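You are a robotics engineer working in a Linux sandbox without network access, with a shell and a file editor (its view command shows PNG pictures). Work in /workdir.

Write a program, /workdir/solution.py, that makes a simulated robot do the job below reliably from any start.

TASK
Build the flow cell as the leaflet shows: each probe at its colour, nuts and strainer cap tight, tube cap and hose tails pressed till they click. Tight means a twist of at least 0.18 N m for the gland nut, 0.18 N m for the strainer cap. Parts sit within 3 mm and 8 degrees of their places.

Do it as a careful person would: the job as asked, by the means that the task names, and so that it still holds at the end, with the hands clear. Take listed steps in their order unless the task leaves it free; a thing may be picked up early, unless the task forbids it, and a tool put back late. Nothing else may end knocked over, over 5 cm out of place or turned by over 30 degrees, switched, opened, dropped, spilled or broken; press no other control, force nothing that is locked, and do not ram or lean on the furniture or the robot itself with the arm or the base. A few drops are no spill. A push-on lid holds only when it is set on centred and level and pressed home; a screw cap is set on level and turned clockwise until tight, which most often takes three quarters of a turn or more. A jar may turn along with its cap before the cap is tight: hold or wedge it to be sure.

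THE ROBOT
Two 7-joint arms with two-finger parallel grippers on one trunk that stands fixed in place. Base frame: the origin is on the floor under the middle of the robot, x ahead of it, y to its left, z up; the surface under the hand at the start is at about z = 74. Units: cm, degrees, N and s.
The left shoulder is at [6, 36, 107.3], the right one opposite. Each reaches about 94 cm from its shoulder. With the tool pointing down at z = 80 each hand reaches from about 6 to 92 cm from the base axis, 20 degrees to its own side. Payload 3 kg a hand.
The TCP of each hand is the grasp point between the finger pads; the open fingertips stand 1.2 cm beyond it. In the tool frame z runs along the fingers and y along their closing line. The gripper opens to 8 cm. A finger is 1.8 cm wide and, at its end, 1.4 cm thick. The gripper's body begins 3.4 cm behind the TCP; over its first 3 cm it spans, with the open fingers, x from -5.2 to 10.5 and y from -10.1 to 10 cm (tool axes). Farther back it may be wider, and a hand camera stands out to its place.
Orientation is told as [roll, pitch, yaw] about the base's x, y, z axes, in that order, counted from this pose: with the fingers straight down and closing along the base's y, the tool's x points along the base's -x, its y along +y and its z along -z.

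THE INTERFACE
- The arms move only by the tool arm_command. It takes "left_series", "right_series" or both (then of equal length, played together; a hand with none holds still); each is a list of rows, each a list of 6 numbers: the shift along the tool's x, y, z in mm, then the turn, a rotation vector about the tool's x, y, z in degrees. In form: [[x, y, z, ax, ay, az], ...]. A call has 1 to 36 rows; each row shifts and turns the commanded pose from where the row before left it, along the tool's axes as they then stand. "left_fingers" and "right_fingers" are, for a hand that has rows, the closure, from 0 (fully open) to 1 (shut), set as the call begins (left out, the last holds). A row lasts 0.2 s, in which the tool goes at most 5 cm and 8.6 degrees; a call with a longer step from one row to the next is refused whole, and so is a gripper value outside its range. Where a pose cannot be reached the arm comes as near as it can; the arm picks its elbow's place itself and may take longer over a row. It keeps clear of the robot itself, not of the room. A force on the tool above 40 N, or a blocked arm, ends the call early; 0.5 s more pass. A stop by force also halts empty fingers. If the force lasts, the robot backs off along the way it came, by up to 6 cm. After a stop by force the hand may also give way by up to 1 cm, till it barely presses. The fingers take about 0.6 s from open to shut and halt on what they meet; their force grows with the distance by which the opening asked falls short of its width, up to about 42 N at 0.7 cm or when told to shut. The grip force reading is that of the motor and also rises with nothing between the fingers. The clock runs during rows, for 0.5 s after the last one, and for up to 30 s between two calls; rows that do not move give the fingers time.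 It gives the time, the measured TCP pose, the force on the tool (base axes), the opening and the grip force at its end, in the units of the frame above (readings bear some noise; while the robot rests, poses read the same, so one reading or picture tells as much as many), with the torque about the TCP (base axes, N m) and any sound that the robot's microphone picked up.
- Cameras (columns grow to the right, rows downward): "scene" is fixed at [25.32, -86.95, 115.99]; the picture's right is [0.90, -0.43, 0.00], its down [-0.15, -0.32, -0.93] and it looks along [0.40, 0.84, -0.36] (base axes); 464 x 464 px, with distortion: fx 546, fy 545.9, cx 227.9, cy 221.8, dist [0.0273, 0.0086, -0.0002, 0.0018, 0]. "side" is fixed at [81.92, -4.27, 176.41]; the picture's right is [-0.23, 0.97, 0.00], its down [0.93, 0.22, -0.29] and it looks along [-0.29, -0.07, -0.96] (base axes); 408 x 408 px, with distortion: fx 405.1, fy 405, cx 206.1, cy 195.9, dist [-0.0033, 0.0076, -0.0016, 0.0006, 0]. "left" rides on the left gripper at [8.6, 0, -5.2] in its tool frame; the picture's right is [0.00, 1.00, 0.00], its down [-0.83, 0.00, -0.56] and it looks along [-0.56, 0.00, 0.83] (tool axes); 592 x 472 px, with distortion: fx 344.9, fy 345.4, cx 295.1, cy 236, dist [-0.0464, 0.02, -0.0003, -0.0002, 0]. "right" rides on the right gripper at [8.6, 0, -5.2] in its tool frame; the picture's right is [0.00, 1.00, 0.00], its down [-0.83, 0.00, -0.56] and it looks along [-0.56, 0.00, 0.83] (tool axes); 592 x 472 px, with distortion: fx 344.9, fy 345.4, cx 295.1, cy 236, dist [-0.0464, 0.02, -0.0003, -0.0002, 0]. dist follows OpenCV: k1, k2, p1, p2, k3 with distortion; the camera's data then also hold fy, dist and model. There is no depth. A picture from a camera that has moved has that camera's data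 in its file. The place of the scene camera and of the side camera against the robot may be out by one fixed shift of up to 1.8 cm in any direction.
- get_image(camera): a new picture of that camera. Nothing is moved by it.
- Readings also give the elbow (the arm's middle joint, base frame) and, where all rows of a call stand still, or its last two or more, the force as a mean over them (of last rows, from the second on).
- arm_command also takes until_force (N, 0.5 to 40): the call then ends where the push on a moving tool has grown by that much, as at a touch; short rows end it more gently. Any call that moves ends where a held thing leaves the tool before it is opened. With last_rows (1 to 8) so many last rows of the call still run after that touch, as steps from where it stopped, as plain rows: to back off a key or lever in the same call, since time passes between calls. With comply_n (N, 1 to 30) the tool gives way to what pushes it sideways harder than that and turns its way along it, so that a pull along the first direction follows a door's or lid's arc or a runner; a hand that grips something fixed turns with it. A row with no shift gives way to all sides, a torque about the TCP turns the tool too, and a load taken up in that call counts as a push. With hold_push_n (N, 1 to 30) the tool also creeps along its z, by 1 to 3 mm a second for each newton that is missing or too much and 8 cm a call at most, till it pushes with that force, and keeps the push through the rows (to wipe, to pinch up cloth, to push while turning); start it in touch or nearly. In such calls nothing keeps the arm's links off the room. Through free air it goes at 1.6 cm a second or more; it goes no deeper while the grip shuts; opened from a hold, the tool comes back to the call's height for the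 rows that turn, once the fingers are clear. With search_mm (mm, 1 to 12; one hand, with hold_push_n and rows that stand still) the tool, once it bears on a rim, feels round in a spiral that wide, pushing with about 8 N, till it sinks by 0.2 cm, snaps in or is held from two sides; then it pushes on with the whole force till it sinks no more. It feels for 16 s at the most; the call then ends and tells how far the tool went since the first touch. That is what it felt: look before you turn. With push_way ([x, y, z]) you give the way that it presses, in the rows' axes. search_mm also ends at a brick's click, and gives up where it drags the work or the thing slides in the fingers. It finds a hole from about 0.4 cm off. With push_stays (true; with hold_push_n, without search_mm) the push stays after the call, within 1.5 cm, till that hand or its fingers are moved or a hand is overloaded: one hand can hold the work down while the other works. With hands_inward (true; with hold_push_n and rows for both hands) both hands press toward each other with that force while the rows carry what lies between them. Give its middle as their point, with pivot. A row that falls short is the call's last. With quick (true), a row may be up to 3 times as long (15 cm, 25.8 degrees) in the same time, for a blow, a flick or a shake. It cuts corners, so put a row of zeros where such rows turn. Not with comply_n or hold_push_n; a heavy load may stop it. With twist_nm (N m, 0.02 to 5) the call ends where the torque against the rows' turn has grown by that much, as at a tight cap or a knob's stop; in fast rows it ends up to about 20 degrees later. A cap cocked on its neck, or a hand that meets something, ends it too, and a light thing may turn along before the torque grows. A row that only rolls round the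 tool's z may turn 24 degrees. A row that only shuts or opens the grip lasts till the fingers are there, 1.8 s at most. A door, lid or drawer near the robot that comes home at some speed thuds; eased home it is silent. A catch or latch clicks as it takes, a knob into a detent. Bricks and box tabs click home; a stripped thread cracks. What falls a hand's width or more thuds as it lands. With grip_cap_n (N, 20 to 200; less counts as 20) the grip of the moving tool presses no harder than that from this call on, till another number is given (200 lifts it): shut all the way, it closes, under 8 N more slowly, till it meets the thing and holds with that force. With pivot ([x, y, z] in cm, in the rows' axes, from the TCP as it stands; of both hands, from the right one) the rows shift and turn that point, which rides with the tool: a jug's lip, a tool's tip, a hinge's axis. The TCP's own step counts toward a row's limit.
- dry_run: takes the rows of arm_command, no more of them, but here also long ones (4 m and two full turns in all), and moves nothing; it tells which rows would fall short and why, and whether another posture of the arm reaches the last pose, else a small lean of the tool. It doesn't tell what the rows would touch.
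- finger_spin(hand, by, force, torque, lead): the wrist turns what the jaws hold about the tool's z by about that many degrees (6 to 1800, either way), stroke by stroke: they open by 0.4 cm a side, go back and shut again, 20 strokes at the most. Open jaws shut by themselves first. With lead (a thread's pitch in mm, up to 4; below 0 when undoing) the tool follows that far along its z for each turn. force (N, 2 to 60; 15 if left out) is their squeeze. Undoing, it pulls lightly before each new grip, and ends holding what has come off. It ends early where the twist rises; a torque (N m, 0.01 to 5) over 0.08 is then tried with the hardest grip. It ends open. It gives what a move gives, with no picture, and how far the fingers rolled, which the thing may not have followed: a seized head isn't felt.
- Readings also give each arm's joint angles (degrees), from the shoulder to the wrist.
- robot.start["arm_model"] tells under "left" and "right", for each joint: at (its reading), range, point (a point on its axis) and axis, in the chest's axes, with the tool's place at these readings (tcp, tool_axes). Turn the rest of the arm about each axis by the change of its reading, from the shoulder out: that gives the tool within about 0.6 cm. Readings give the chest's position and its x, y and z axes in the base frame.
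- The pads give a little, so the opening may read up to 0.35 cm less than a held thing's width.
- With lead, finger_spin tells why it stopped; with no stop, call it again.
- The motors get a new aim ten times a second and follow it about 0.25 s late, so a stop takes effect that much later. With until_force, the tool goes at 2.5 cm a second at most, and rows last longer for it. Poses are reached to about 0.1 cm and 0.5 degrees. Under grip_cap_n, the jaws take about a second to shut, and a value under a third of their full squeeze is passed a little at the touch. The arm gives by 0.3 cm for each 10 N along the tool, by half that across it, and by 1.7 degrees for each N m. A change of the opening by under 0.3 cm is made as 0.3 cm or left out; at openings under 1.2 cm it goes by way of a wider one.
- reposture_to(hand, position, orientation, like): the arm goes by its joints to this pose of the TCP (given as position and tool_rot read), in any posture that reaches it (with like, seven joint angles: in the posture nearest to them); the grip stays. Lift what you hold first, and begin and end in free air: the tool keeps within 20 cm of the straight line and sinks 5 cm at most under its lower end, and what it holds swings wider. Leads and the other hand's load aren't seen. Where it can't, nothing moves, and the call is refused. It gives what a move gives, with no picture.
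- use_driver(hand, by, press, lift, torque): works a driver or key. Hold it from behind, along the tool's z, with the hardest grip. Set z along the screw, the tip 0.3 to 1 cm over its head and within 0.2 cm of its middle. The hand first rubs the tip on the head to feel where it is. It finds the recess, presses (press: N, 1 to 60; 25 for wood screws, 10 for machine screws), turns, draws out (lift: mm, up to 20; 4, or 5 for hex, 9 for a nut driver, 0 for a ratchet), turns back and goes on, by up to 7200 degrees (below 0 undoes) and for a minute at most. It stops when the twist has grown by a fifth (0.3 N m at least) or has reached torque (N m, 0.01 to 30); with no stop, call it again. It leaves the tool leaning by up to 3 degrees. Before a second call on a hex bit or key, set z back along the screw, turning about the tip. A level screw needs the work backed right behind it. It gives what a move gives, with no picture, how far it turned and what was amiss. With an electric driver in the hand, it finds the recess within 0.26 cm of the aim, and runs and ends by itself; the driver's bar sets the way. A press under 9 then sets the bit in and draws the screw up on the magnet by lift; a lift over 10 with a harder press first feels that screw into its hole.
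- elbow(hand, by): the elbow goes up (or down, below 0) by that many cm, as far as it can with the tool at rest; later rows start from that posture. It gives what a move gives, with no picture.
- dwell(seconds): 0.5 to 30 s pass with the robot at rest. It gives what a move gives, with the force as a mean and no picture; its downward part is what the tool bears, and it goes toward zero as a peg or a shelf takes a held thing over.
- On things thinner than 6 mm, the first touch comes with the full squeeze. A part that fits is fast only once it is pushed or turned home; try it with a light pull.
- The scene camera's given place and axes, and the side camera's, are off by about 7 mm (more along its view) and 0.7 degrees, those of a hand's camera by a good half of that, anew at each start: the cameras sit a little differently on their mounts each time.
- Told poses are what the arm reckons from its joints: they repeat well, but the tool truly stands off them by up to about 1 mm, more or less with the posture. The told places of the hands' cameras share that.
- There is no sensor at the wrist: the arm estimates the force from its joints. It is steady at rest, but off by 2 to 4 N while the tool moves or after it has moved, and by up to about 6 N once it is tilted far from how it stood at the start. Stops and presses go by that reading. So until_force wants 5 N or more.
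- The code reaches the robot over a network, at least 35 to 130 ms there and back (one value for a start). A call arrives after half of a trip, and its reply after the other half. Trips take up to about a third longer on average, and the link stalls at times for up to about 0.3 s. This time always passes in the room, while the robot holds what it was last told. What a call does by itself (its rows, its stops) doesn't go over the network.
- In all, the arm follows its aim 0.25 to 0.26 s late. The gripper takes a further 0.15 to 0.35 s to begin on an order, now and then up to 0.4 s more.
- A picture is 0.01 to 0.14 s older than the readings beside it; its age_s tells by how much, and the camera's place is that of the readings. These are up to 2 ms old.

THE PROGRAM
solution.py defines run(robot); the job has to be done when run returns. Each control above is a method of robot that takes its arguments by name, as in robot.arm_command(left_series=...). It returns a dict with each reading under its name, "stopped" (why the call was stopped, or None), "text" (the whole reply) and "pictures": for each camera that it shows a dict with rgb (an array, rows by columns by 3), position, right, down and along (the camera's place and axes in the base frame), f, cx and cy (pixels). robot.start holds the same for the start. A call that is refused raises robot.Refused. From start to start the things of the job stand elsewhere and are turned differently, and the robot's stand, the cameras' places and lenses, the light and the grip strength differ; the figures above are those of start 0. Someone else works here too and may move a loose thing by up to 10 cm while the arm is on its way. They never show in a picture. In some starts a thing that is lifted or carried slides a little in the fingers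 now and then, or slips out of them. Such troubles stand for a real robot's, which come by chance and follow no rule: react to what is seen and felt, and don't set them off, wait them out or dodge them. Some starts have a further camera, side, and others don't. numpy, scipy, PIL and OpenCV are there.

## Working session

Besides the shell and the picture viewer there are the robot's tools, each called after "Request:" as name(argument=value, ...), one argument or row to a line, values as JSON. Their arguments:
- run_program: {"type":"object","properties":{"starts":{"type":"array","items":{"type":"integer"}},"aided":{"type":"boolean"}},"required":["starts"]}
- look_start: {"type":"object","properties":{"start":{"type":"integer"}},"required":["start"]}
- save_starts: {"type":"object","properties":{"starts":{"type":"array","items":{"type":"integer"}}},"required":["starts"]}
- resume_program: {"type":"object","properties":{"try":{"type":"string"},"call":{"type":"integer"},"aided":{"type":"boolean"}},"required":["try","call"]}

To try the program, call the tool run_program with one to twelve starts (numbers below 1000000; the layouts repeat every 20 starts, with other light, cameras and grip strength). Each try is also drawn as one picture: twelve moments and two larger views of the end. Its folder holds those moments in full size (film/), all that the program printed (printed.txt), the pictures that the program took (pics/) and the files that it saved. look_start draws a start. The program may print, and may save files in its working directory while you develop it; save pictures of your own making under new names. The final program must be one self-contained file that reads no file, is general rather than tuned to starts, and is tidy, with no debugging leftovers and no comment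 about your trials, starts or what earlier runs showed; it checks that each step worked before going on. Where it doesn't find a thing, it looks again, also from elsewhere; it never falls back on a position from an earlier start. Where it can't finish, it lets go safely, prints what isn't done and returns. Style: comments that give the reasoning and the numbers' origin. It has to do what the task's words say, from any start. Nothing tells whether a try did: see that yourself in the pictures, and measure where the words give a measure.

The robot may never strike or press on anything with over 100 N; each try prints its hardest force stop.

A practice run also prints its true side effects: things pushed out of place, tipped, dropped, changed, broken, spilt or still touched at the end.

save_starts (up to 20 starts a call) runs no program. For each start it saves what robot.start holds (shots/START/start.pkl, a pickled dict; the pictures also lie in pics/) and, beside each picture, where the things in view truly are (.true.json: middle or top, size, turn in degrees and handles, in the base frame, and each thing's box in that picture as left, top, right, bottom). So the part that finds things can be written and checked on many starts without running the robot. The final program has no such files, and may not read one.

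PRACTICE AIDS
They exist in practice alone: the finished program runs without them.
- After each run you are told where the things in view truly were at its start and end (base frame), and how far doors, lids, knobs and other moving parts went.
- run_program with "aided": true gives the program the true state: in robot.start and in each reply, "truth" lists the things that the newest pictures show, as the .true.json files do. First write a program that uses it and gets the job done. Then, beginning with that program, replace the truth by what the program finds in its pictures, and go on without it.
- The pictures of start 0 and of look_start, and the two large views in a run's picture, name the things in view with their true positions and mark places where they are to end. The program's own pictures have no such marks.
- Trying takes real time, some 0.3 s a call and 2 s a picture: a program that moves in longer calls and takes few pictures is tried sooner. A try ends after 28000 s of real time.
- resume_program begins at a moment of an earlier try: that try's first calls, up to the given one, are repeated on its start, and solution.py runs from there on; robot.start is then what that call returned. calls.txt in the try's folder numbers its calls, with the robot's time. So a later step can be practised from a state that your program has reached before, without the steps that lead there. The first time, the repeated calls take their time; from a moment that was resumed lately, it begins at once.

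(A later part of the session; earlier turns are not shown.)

```bash
cd /workdir; ls; wc -l src/*.py
```

```text
__pycache__
data
dev
pics
runs
shots
solution.py
src
src_014
src_015
src_016
start0
v
   103 src/10_head.py
   319 src/20_view.py
   142 src/30_bench.py
   366 src/40_parts.py
    88 src/45_close.py
   113 src/50_map.py
   318 src/60_arm.py
   394 src/70_plan.py
   509 src/80_job.py
  2352 total
```

```bash
cd /workdir; cat src/80_job.py
```

```text
# ------------------------------------------------------------------ the job

# Each arm's first pictures: the place (for the left arm), the distance, the yaw and the lean.
SURVEY = (((62, 42), 36, 0, 12), ((64, 36), 32, -75, 15), ((62, 20), 36, 0, 12), ((70, 2), 38, -15, 0))
# Its pictures of the block: the distance, the yaw, the lean and the fingers' opening.
CALIBRATION = ((26, 0, 10, 8), (24, -90, 10, 4), (20, -45, 5, 2))
# Where a lost part is looked for; the pictures of neighbouring places overlap.
SEARCH = grid((50, 70), (-50, -25, 0, 25, 50), [TABLE])
# The TCP's height for turning: the tips are on the nut, and the palm is 0.3 above the probes.
TURNING = 82.25
PITCH = 0.15
DETOURS = 5     # for one seat; this keeps a wrong belief from holding up the job for ever


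class Lost(Exception):
    """Something that the job needs is nowhere to be seen."""


class Job:
    """Each step is chosen from what is known then, so after a mishap the work simply goes on from there."""

    def __init__(self, robot):
        readings = dict(robot.start)
        self.robot, self.arms = robot, [Arm(robot, name, readings) for name in SIDE]
        self.arm = self.arms[0]      # the one at work; the other is parked
        self.bench, self.seats = Bench(), []
        self.doubts = []             # places where something may have moved
        self.misses = []             # parts that were not found or not caught where they were seen
        self.block_moved = False

    def planner(self, seat=None):
        return Planner(self.arms, self.bench, seat)

    def use(self, arm):
        for other in self.arms:
            if other is not arm:
                other.park(self.bench.obstacles())
        self.arm = arm
        return arm

    def reach(self, arm, tool, **options):
        """Brings a hand to a pose, and lets it settle there."""
        self.use(arm).travel(tool, self.bench.obstacles(), still=2, **options)

    def look_from(self, arm, tool, **options):
        self.reach(arm, tool, **options)
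        return arm.look()

    def looks_at(self, place, distance, count, leans=(12,)):
        arm, tools = self.planner().viewpoints(place, distance, count, leans)
        for tool in tools:
            view = self.look_from(arm, tool)
            yield view.without([arm.held.carried(view.tool)] if arm.held else [])

    # ............................................................. looking

    def survey(self, swivel):
        """Finds everything and calibrates both cameras; another swivel gives other viewpoints."""
        bench, wide, close, fits = self.bench, {}, {}, {}

        def look(arm, place, distance, yaw, lean, gap=8):
            tool = arm.within_reach(viewpoint(place, distance, arm.side * (yaw - swivel), lean))
            return self.look_from(arm, arm.lifted(tool, bench.obstacles()), gap=gap)

        for arm in self.arms:
            wide[arm] = [look(arm, (x, arm.side * y, TABLE + 1), *how) for (x, y), *how in SURVEY]
        middle = [view for arm in self.arms for view in wide[arm][2:]]
        bench.leaflet = flat(*find_leaflet(middle).values)
        guess = spot_block([middle[:2], middle[2:]])
        for arm in reversed(self.arms):
            close[arm] = [look(arm, (*guess[:2], BAR[1][2]), *how) for how in CALIBRATION]
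            mount, fit = calibrate(close[arm], guess)
            if fit.share < 0.75:
                mount, fit = calibrate(close[arm], find_block(close[arm]).values)
            if fit.share < 0.65 or norm(fit.values[:2] - guess[:2]) > 8:
                raise Failed(f"the {arm.name} camera does not see the block clearly where it was spotted")
            arm.mount, fits[arm] = mount, fit
        blocks = np.array([flat(*fit.values[:4]) for fit in fits.values()])
        if norm(blocks[0, :2, 3] - blocks[1, :2, 3]) > 0.8 or angle_between(*blocks[:, :3, 0]) > 3:
            raise Failed("the two cameras disagree on where the block is")
        agreed = blocks[:, :3, 3].mean(0) * (1, 1, 0)
        bench.block = flat(*agreed[:2], bearing(blocks[:, :3, 0].mean(0)))
        for arm, block in zip(fits, blocks):
            change = agreed - block[:3, 3]
            arm.offset, arm.aim = arm.offset + change, shifted(arm.aim, change)
            for view in wide[arm] + close[arm]:
                view.tool = shifted(view.tool, change)
                view.set_mount(arm.mount)
        bench.leaflet = flat(*find_leaflet(middle).values)
        bench.trays = {arm.name: flat(*find_tray(wide[arm][:3], arm.name).values) for arm in self.arms}
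        self.seats = leaflet_steps(label_colours(close[self.arm], bench.block))
        self.take_stock([view for views in wide.values() for view in views])

    def missing(self):
        """The parts that are still needed and whose place is not known."""
        known = self.bench.loose + [arm.held for arm in self.arms if arm.held]
        return (Counter(seat.kind for seat in self.seats if seat not in self.bench.fitted)
                - Counter(part.kind for part in known))

    def times_missed(self, part):
        return sum(miss.kind is part.kind and norm(miss.middle - part.middle) < 0.7 for miss in self.misses)

    def take_stock(self, views):
        """Brings the list of loose parts up to date, as far as these pictures show them."""
        before, doubtful = self.bench.loose, []
        loose = self.bench.loose = []
        for part in before:
            near = showing(views, part.middle)
            again = relocate(near, part, self.bench.floor_at) if len(near) > 1 else part
            (loose if again else doubtful).append(again or part)
        # What was missed three times is something else that looks like a part.
        lookalikes = [part for part in self.misses if self.times_missed(part) > 2]
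        for on_block in (False, True):
            loose += find_parts(views, self.missing(), self.bench, loose + lookalikes, on_block)
        # A part that shows neither here nor elsewhere may merely be hidden.
        for part in doubtful:
            if self.missing()[part.kind]:
                loose.append(part)

    def review(self, place):
        place = np.clip(place, (44, -58, TABLE + 1), (74, 58, TABLE + 1))
        self.take_stock(list(self.looks_at(place, 28, 3)))

    def search(self, kinds):
        """Looks all over the bench, from near the hand outward, until no part of these kinds is missing."""
        for place in sorted(SEARCH, key=lambda place: norm(place - self.arm.aim[:3, 3])):
            if not any(self.missing()[kind] for kind in kinds):
                return
            self.review(place)

    def find_block_again(self):
        views = list(self.looks_at(self.bench.block[:3, 3] + TABLE * Z, 36, 2))
        fit = find_block(views)
        if fit.share < 0.45:
            raise Failed("the block is not to be seen")
        self.bench.move_block(flat(*fit.values))
        self.block_moved = False

    def register(self, view, seat):
        """Measures the seat in the very picture that guides the hand, so that the camera's errors cancel."""
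        bench = self.bench
        block, fit = refit_block([view.without(bench.fitted.values())], bench.block, PORTS[seat.port][0])
        if fit.share < 0.4:
            self.block_moved = True
            raise Failed(f"only {fit.share:.0%} of the block's edges are where they were")
        bench.move_block(block)

    def seen_in(self, view, seat, depth):
        """The part that a picture shows in a seat, or up to depth above it."""
        self.register(view.without([seat.expected(self.bench)]), seat)
        if seat.kind is NUT:
            # From 5 up, the probe stands out of the nut and hides its bore.
            view = view.without([replace(self.bench.fitted[seat.mate], sunk=5.0)])
        return find_in_port([view], seat.expected(self.bench), depth)

    def inspect(self, seat):
        """Looks whether the part that was let go at a seat is in it."""
        kind, bench = seat.kind, self.bench
        middle = seat.expected(bench).middle
        if kind is FLOAT:
            # It shows only from straight above, through the tube's mouth.
            views, depth = self.looks_at(middle, 19, 2, (28.5,)), 0
        else:
            views, depth = self.looks_at(middle, 19, 2), seat.entry - seat.home
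            if norm((self.arm.aim[:3, 3] - middle)[:2]) < 3:
                views = chain([self.arm.look()], views)
        part = None
        for view in views:
            part = self.seen_in(view, seat, depth) or part
            # The task allows 0.3; a thread or a catch takes a part in from somewhat higher.
            limit = seat.let_go + 0.4 if seat.finish else seat.home + 0.3
            if part and (kind is FLOAT or part.at(0)[2] < limit):
                bench.fitted[seat] = part if seat.finish else seat.settled(part)
                seat.visited, seat.done = False, not seat.finish
                return
        seat.visited = False
        if part:
            bench.loose.append(part)
            raise Failed(f"it stands {part.at(0)[2] - seat.home:.1f} cm too high")
        raise Failed("it is not to be seen in its place", near=middle)

    # ............................................................ handling

    def choose_and_fetch(self, seat):
        """Takes up a part for the seat, or first one that is in the way or about to be shut in."""
        planner = self.planner(seat)
        parts = [part for part in self.bench.loose if part.kind is seat.kind]
        move = planner.fetching(parts, self.arms)
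        if seat.detours < DETOURS:
            for other in planner.shut_in(self.seats) if move.arm else planner.blockers(parts):
                aside = self.planner().fetching([other], self.arms)
                if aside.arm:
                    seat.detours += 1
                    return self.fetch(aside, None)
        if move.arm:
            return self.fetch(move, seat)
        move = cheapest(*map(planner.dragging, parts))
        if not move.arm:
            raise Failed(f"there is no room to take the {seat.kind.name}", near=parts[0].middle)
        self.drag(move)

    def drag(self, move):
        """Draws a part away from a wall with the shut fingertips; where it ends up has to be seen."""
        arm, stroke = move.arm, move.part.middle - self.bench.forget(move.part).middle
        self.doubts.append(move.part.middle)
        self.reach(arm, raised(move.tool, 1.5), gap=0, grip_cap_n=20)
        arm.lower(raised(move.tool, -0.5), 0.2, 6)
        arm.lower(shifted(arm.aim, stroke - 0.15 * Z), 0.5, 18)     # 0.15 deeper keeps up some 5 N
        arm.go(raised(arm.aim, 3), step=1.5)

    def fetch(self, move, seat):
        arm, seen, bench = move.arm, move.part, self.bench
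        yaw = yaw_and_lean(move.tool)[0]
        views = []
        if seen.lying or seen.fit and seen.fit.share < 0.5:
            # From one side alone, its slope cannot be told.
            side = min((arm.lifted(viewpoint(seen.middle, 18, yaw + way, 12), bench.obstacles())
                        for way in (-70, 70)), key=arm.strain)
            views += [self.look_from(arm, side)] if arm.strain(side) < np.inf else []
        views.append(self.look_from(arm, raised(move.tool, 5), gap=move.gap))
        # A part that was found again just where the close look had missed it is believed.
        part = relocate(views, seen, bench.floor_at) or (seen if self.times_missed(seen) else None)
        bench.forget(seen)
        if part is None:
            self.misses.append(seen)
            raise Failed(f"the {seen.kind.name} is no longer where it was", near=seen.middle)
        bench.loose.append(part)
        move = self.planner(seat).fetching([part], [arm], (yaw, yaw - 8, yaw + 8))
        if not move.arm:
            raise Failed(f"the {part.kind.name} cannot be taken from this side")
        self.reach(arm, raised(move.tool, 3.5), gap=move.gap)
        bench.forget(part)
        try:
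            short = arm.lower(move.tool, 0.5, 10)
            held = move.held.carried(frame(moved(inverse(arm.pose), move.tool[:3, 3]) * (1, 0, 1)))
            if short > 0.35 or not contact(held)[0]:
                raise Failed(f"the hand met something on its way down to the {part.kind.name}")
            arm.grip(held)
        except Failed as trouble:
            self.misses.append(part)
            raise Failed(str(trouble), near=part.middle) from None
        arm.go(raised(arm.aim, 2.5), arm.lifted(raised(arm.aim, 2.5), bench.obstacles()), step=2.5)

    def deliver(self, arm, seat):
        """Takes the part in a hand one step on: into its seat, to the other hand, or onto the bench."""
        arm.go(arm.lifted(arm.aim, self.bench.obstacles()), still=1)
        arm.held = refit_held(arm.look(), arm.held)
        # After two setbacks the part may not be held as the picture suggests; a new grasp settles that.
        wanted = arm.held.kind is seat.kind and arm.setbacks < 2
        move = self.planner(seat if wanted else None).onward(arm, arm.held)
        if move.arm is arm and not arm.held.fit and seat.detours < DETOURS:
            print(f"At {seat}: it is not seen to hang in the fingers as it should, so it is taken anew")
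            seat.detours += 1
            self.put_down(arm)
        elif move.arm is arm:
            self.insert(move, seat)
        elif move.arm:
            self.hand_over(arm, move)
        else:
            self.put_down(arm)

    def put_down(self, arm):
        move = self.planner(seat_for(arm.held, self.seats)).setting_down(arm, arm.held)
        if not move.arm:
            raise Failed(f"there is no room to put the {arm.held.kind.name} down")
        self.reach(arm, raised(move.tool, 2))
        arm.lower(raised(move.tool, -0.4), 0.2, 6)
        arm.release(move.gap)
        self.bench.loose.append(move.part)
        arm.go(raised(arm.aim, 3), step=1.5)

    def hand_over(self, giver, move):
        taker, new = move.arm, move.held
        yaw, lean = yaw_and_lean(move.tool)
        view = self.look_from(giver, meeting_pose(giver, -2 * lean))
        giver.held = refit_held(view, move.part)
        top = new.kind.length
        if norm(giver.held.at(top) - move.part.at(top)) > 0.35:
            return     # it has slid, so the handover is planned anew
        part = giver.held.carried(view.tool)

        def taking(back):
            return carrying(new, top, part.at(top), yaw, lean) @ frame(-back * Z)

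        self.arm = taker
        taker.travel(taking(12), self.bench.obstacles(), gap=move.gap)
        try:
            taker.go(taking(3.5), step=2.5, still=2)
            # The taker's own camera measures the end that stands out of the giver's fingers.
            end = replace(part, sunk=new.kind.tips - 0.3)
            end = refit([taker.look()], end, (0.15, 0.15, 0.15, 2, 2), (8, 5, 3, 2), top)
            part = replace(end, sunk=-1.0) if end.fit.share > 0.4 else part
            if taker.lower(taking(0), 0.4) > 0.3:
                raise Failed("the hands met too early")
            held = part.carried(inverse(taker.pose))
            taker.grip(held.placed(along(held.at(0) * (1, 0, 1), held.axis * (1, 0, 1))))
            giver.release(giver.gap + 1.5)
        finally:
            empty = taker if giver.held else giver
            empty.go(empty.aim @ frame(-9 * Z), step=2)
            self.arm = giver if giver.held else taker
        self.use(taker)

    def check_mate(self, view, seat):
        """Measures the part that the seat's own goes on: it has some play, or may have been knocked out."""
        fitted = self.bench.fitted
        mate = refit([view], fitted[seat.mate], (0.06, 0.06, 0.05, 1, 1), (6, 4, 3, 2), seat.mate.sunk)
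        if mate.fit.share > 0.35:
            fitted[seat.mate] = seat.mate.settled(mate)
        elif mate.fit.share < 0.28 and seat.detours < DETOURS:
            seat.detours += 2
            for other in self.seats:
                if seat.mate in (other, other.mate) and fitted.pop(other, None):
                    other.done, other.visited = False, True
            raise Failed(f"the {mate.kind.name} is no longer to be seen in its place")

    def line_up(self, move, seat):
        """Brings a held part just over its opening, by sight; gives the move that is left."""
        arm, yaw = move.arm, yaw_and_lean(move.tool)[0]
        arm.held = move.held

        def over(rise):
            return shifted(move.tool, seat.place(self.bench, seat.entry + rise) - moved(move.tool, move.held.at(0)))

        for attempt, rise in enumerate((2.5, 0.45, 0.45, 0.45)):
            if attempt > 1:
                arm.go(over(1.2))     # the joints stick: a small step sideways alone is not followed
            view = self.look_from(arm, over(rise), **({"until_force": 12} if attempt else {}))
            arm.held = refit_held(view, arm.held)
            view = view.without([arm.held.carried(view.tool)])
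            self.register(view, seat)
            if seat.mate and attempt == 0:
                self.check_mate(view, seat)
            move = self.planner(seat).seating(arm, arm.held, [yaw])
            if not move.arm:
                raise Failed("it has shifted in the fingers")
            miss = inverse(view.tool) @ over(rise)
            if attempt and norm((over(rise) - view.tool)[:2, 3]) < 0.07 and angle_between(miss[:3, 2], Z) < 1.5:
                break
        return move

    def insert(self, move, seat):
        arm = move.arm
        try:
            move = self.line_up(move, seat)
        finally:
            # A part that slips out just over its seat may fall straight in.
            seat.visited = not arm.held and norm((arm.aim - move.tool)[:2, 3]) < 3
        seat.visited, arm.heard = True, ""
        # It aims 0.15 too deep, so that the part is felt to bear. A stop 0.3 early is a rim.
        for force in (8, 10, 13):
            if arm.lower(raised(move.tool, -0.15), 0.25, force) < 0.45:
                break
            # Feeling about would only drag a probe's seal along.
            if seat.kind not in PROBES.values():
                arm.feel_in()
        else:
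            seat.visited = False
            raise Failed(f"it sticks {(arm.aim - move.tool)[2, 3]:.1f} cm short of its seat")
        seat.felt, seat.turned = True, 0.0
        if seat.finish == "click" and moved(move.tool, move.held.at(0))[2] < seat.let_go + 0.05:
            arm.press()
        arm.release(move.gap)
        if seat.finish == "click" and arm.clicked:
            self.bench.fitted[seat], seat.visited, seat.done = seat.expected(self.bench), False, True
        arm.go(raised(arm.aim, 5), step=2.5, still=1)

    def press_home(self, seat):
        """Presses a part that has not clicked yet with the shut fingertips."""
        move = self.planner(seat).pressing()
        if move.arm:
            arm = move.arm
            self.register(self.look_from(arm, raised(move.tool, 4), gap=0, grip_cap_n=20), seat)
            self.reach(arm, raised(move.tool, 1))
            arm.heard = ""
            arm.lower(raised(move.tool, -0.8), 0.2)
            arm.press()
            arm.go(raised(arm.aim, 4), step=2.5, still=1)
            seat.done = arm.clicked
        if not seat.done:
            raise Failed("it did not click")

    def tighten(self, seat):
        """Turns a nut or cap clockwise, stroke by stroke, until two strokes in a row meet a firm twist.

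        The stop is set to 0.5 N m, as the torque reading wanders by 0.2; that is well over the 0.18
        asked for. Fingers that slip before it still twist harder than 0.18, so the turning also
        ends after 1800 degrees: the thread is three turns long.
        """
        arm, low, high = self.planner(seat).turning(TURNING)
        if not arm:
            raise Failed("there is no room to turn it")
        kind, bench = seat.kind, self.bench
        gap = 2 * kind.radius + 1.1

        def start(rise):
            return frame(replace(seat, mate=None).place(bench, TURNING + rise), tool_axes(high, 0))

        self.register(self.look_from(arm, start(4), gap=gap), seat)
        self.reach(arm, start(2))
        if arm.lower(start(0.15), 0.4, 10) > 0.35:
            raise Failed("the hand met something on its way down to it")
        stops, most = 0, seat.turned + 1800
        while True:
            arm.grip(top_hold(kind, 0, kind.length - 0.8))
            try:
                before = arm.unwrapped_yaw(arm.pose)
                # The stop comes late in fast rows, so they slow down toward the thread's end.
                stopped = arm.roll(high - low, 24 if seat.turned < 500 and not stops else 12, PITCH, twist_nm=0.5)
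                stroke = before - arm.unwrapped_yaw(arm.pose)
            finally:
                arm.release(gap)
            seat.turned += stroke
            stops = (stops + 1 if stroke < 70 else 1) if stopped else 0
            if stops == 2 or seat.turned > most:
                break
            arm.roll(-stroke)
            arm.go(start(0.15 if seat.turned < 500 else 0.05), still=1)
        arm.go(raised(arm.aim, 5), step=2.5, still=2)
        part = self.seen_in(arm.look(), seat, 1.0)
        # The whole thread is only 0.45 long. After a firm stop past its second turn, the picture need
        # only show that the part is still on; otherwise it has to show that it is down.
        if part is None or part.at(0)[2] > seat.home + (0.4 if stops == 2 and seat.turned > 720 else 0.2):
            raise Failed(f"it is not seen to be down after {seat.turned:.0f} degrees")
        bench.fitted[seat], seat.done = seat.settled(part), True

    # .......................................................... the sequence

    def advance(self, seat):
        """One step toward finishing a seat."""
        holders = [arm for arm in self.arms if arm.held]
        if self.block_moved:
            self.find_block_again()
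        elif holders:
            self.deliver(self.use(holders[0]), seat)
        elif seat in self.bench.fitted:
            try:
                (self.tighten if seat.finish == "turn" else self.press_home)(seat)
            finally:
                if not seat.done:
                    del self.bench.fitted[seat]
                    seat.visited = True
        elif seat.visited:
            self.inspect(seat)
        elif self.doubts:
            self.review(self.doubts.pop())
        elif any(part.kind is seat.kind for part in self.bench.loose):
            self.choose_and_fetch(seat)
        else:
            self.recover_lost(seat)

    def recover_lost(self, seat):
        count = self.missing()[seat.kind]
        self.search([seat.kind])
        if self.missing()[seat.kind] < count:
            return
        if seat.felt:
            print(f"{seat} was felt to go in and is nowhere else, but no picture confirms it.")
            self.bench.fitted[seat], seat.done = seat.expected(self.bench), not seat.finish
        elif self.misses:
            self.misses.clear()
        else:
            raise Lost(f"no {seat.kind.name} is to be seen on the bench")

    def attempt(self, what, step, *arguments):
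        """Runs a step. If it fails, notes how and where, and gives False."""
        try:
            step(*arguments)
            return True
        except (Failed, self.robot.Refused) as trouble:
            print(f"{what}: {trouble}")
            for arm in self.arms:
                arm.aim = arm.pose
            self.arm.mishaps.append(self.arm.aim)
            self.arm.setbacks += 1
            if getattr(trouble, "near", None) is not None:
                self.doubts.append(np.array(trouble.near))
            return False

    def build(self):
        if not any(self.attempt("Survey", self.survey, swivel) for swivel in (0, 15, 30)):
            raise Lost("the block is not to be seen clearly")
        # A part whose place is unknown could be knocked over.
        self.attempt("Search", self.search, KINDS)
        steps = Counter()
        while seat := next((seat for seat in self.seats if not seat.done), None):
            steps[seat] += 1
            if steps[seat] > 45:     # a seat takes 3 to 5 steps, and a mishap as many again
                raise Lost(f"{seat} could not be finished")
            self.attempt(f"At {seat}", self.advance, seat)

    def stand_back(self):
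        for arm in self.arms:
            for _ in range(3):
                if arm.held:
                    self.attempt("Letting go", self.put_down, arm)
        for arm in sorted(self.arms, key=lambda arm: arm is not self.arm):
            self.attempt("Parking", arm.park, self.bench.obstacles())


def run(robot):
    job = Job(robot)
    try:
        job.build()
    except Exception as reason:     # whatever it is, the hands must still let go and stand back
        print(f"Stopping: {reason}.")
    job.stand_back()
    undone = [str(seat) for seat in job.seats if not seat.done] if job.seats else ["everything"]
    print("Not done: " + "; ".join(undone) if undone else "The flow cell is built.")
```

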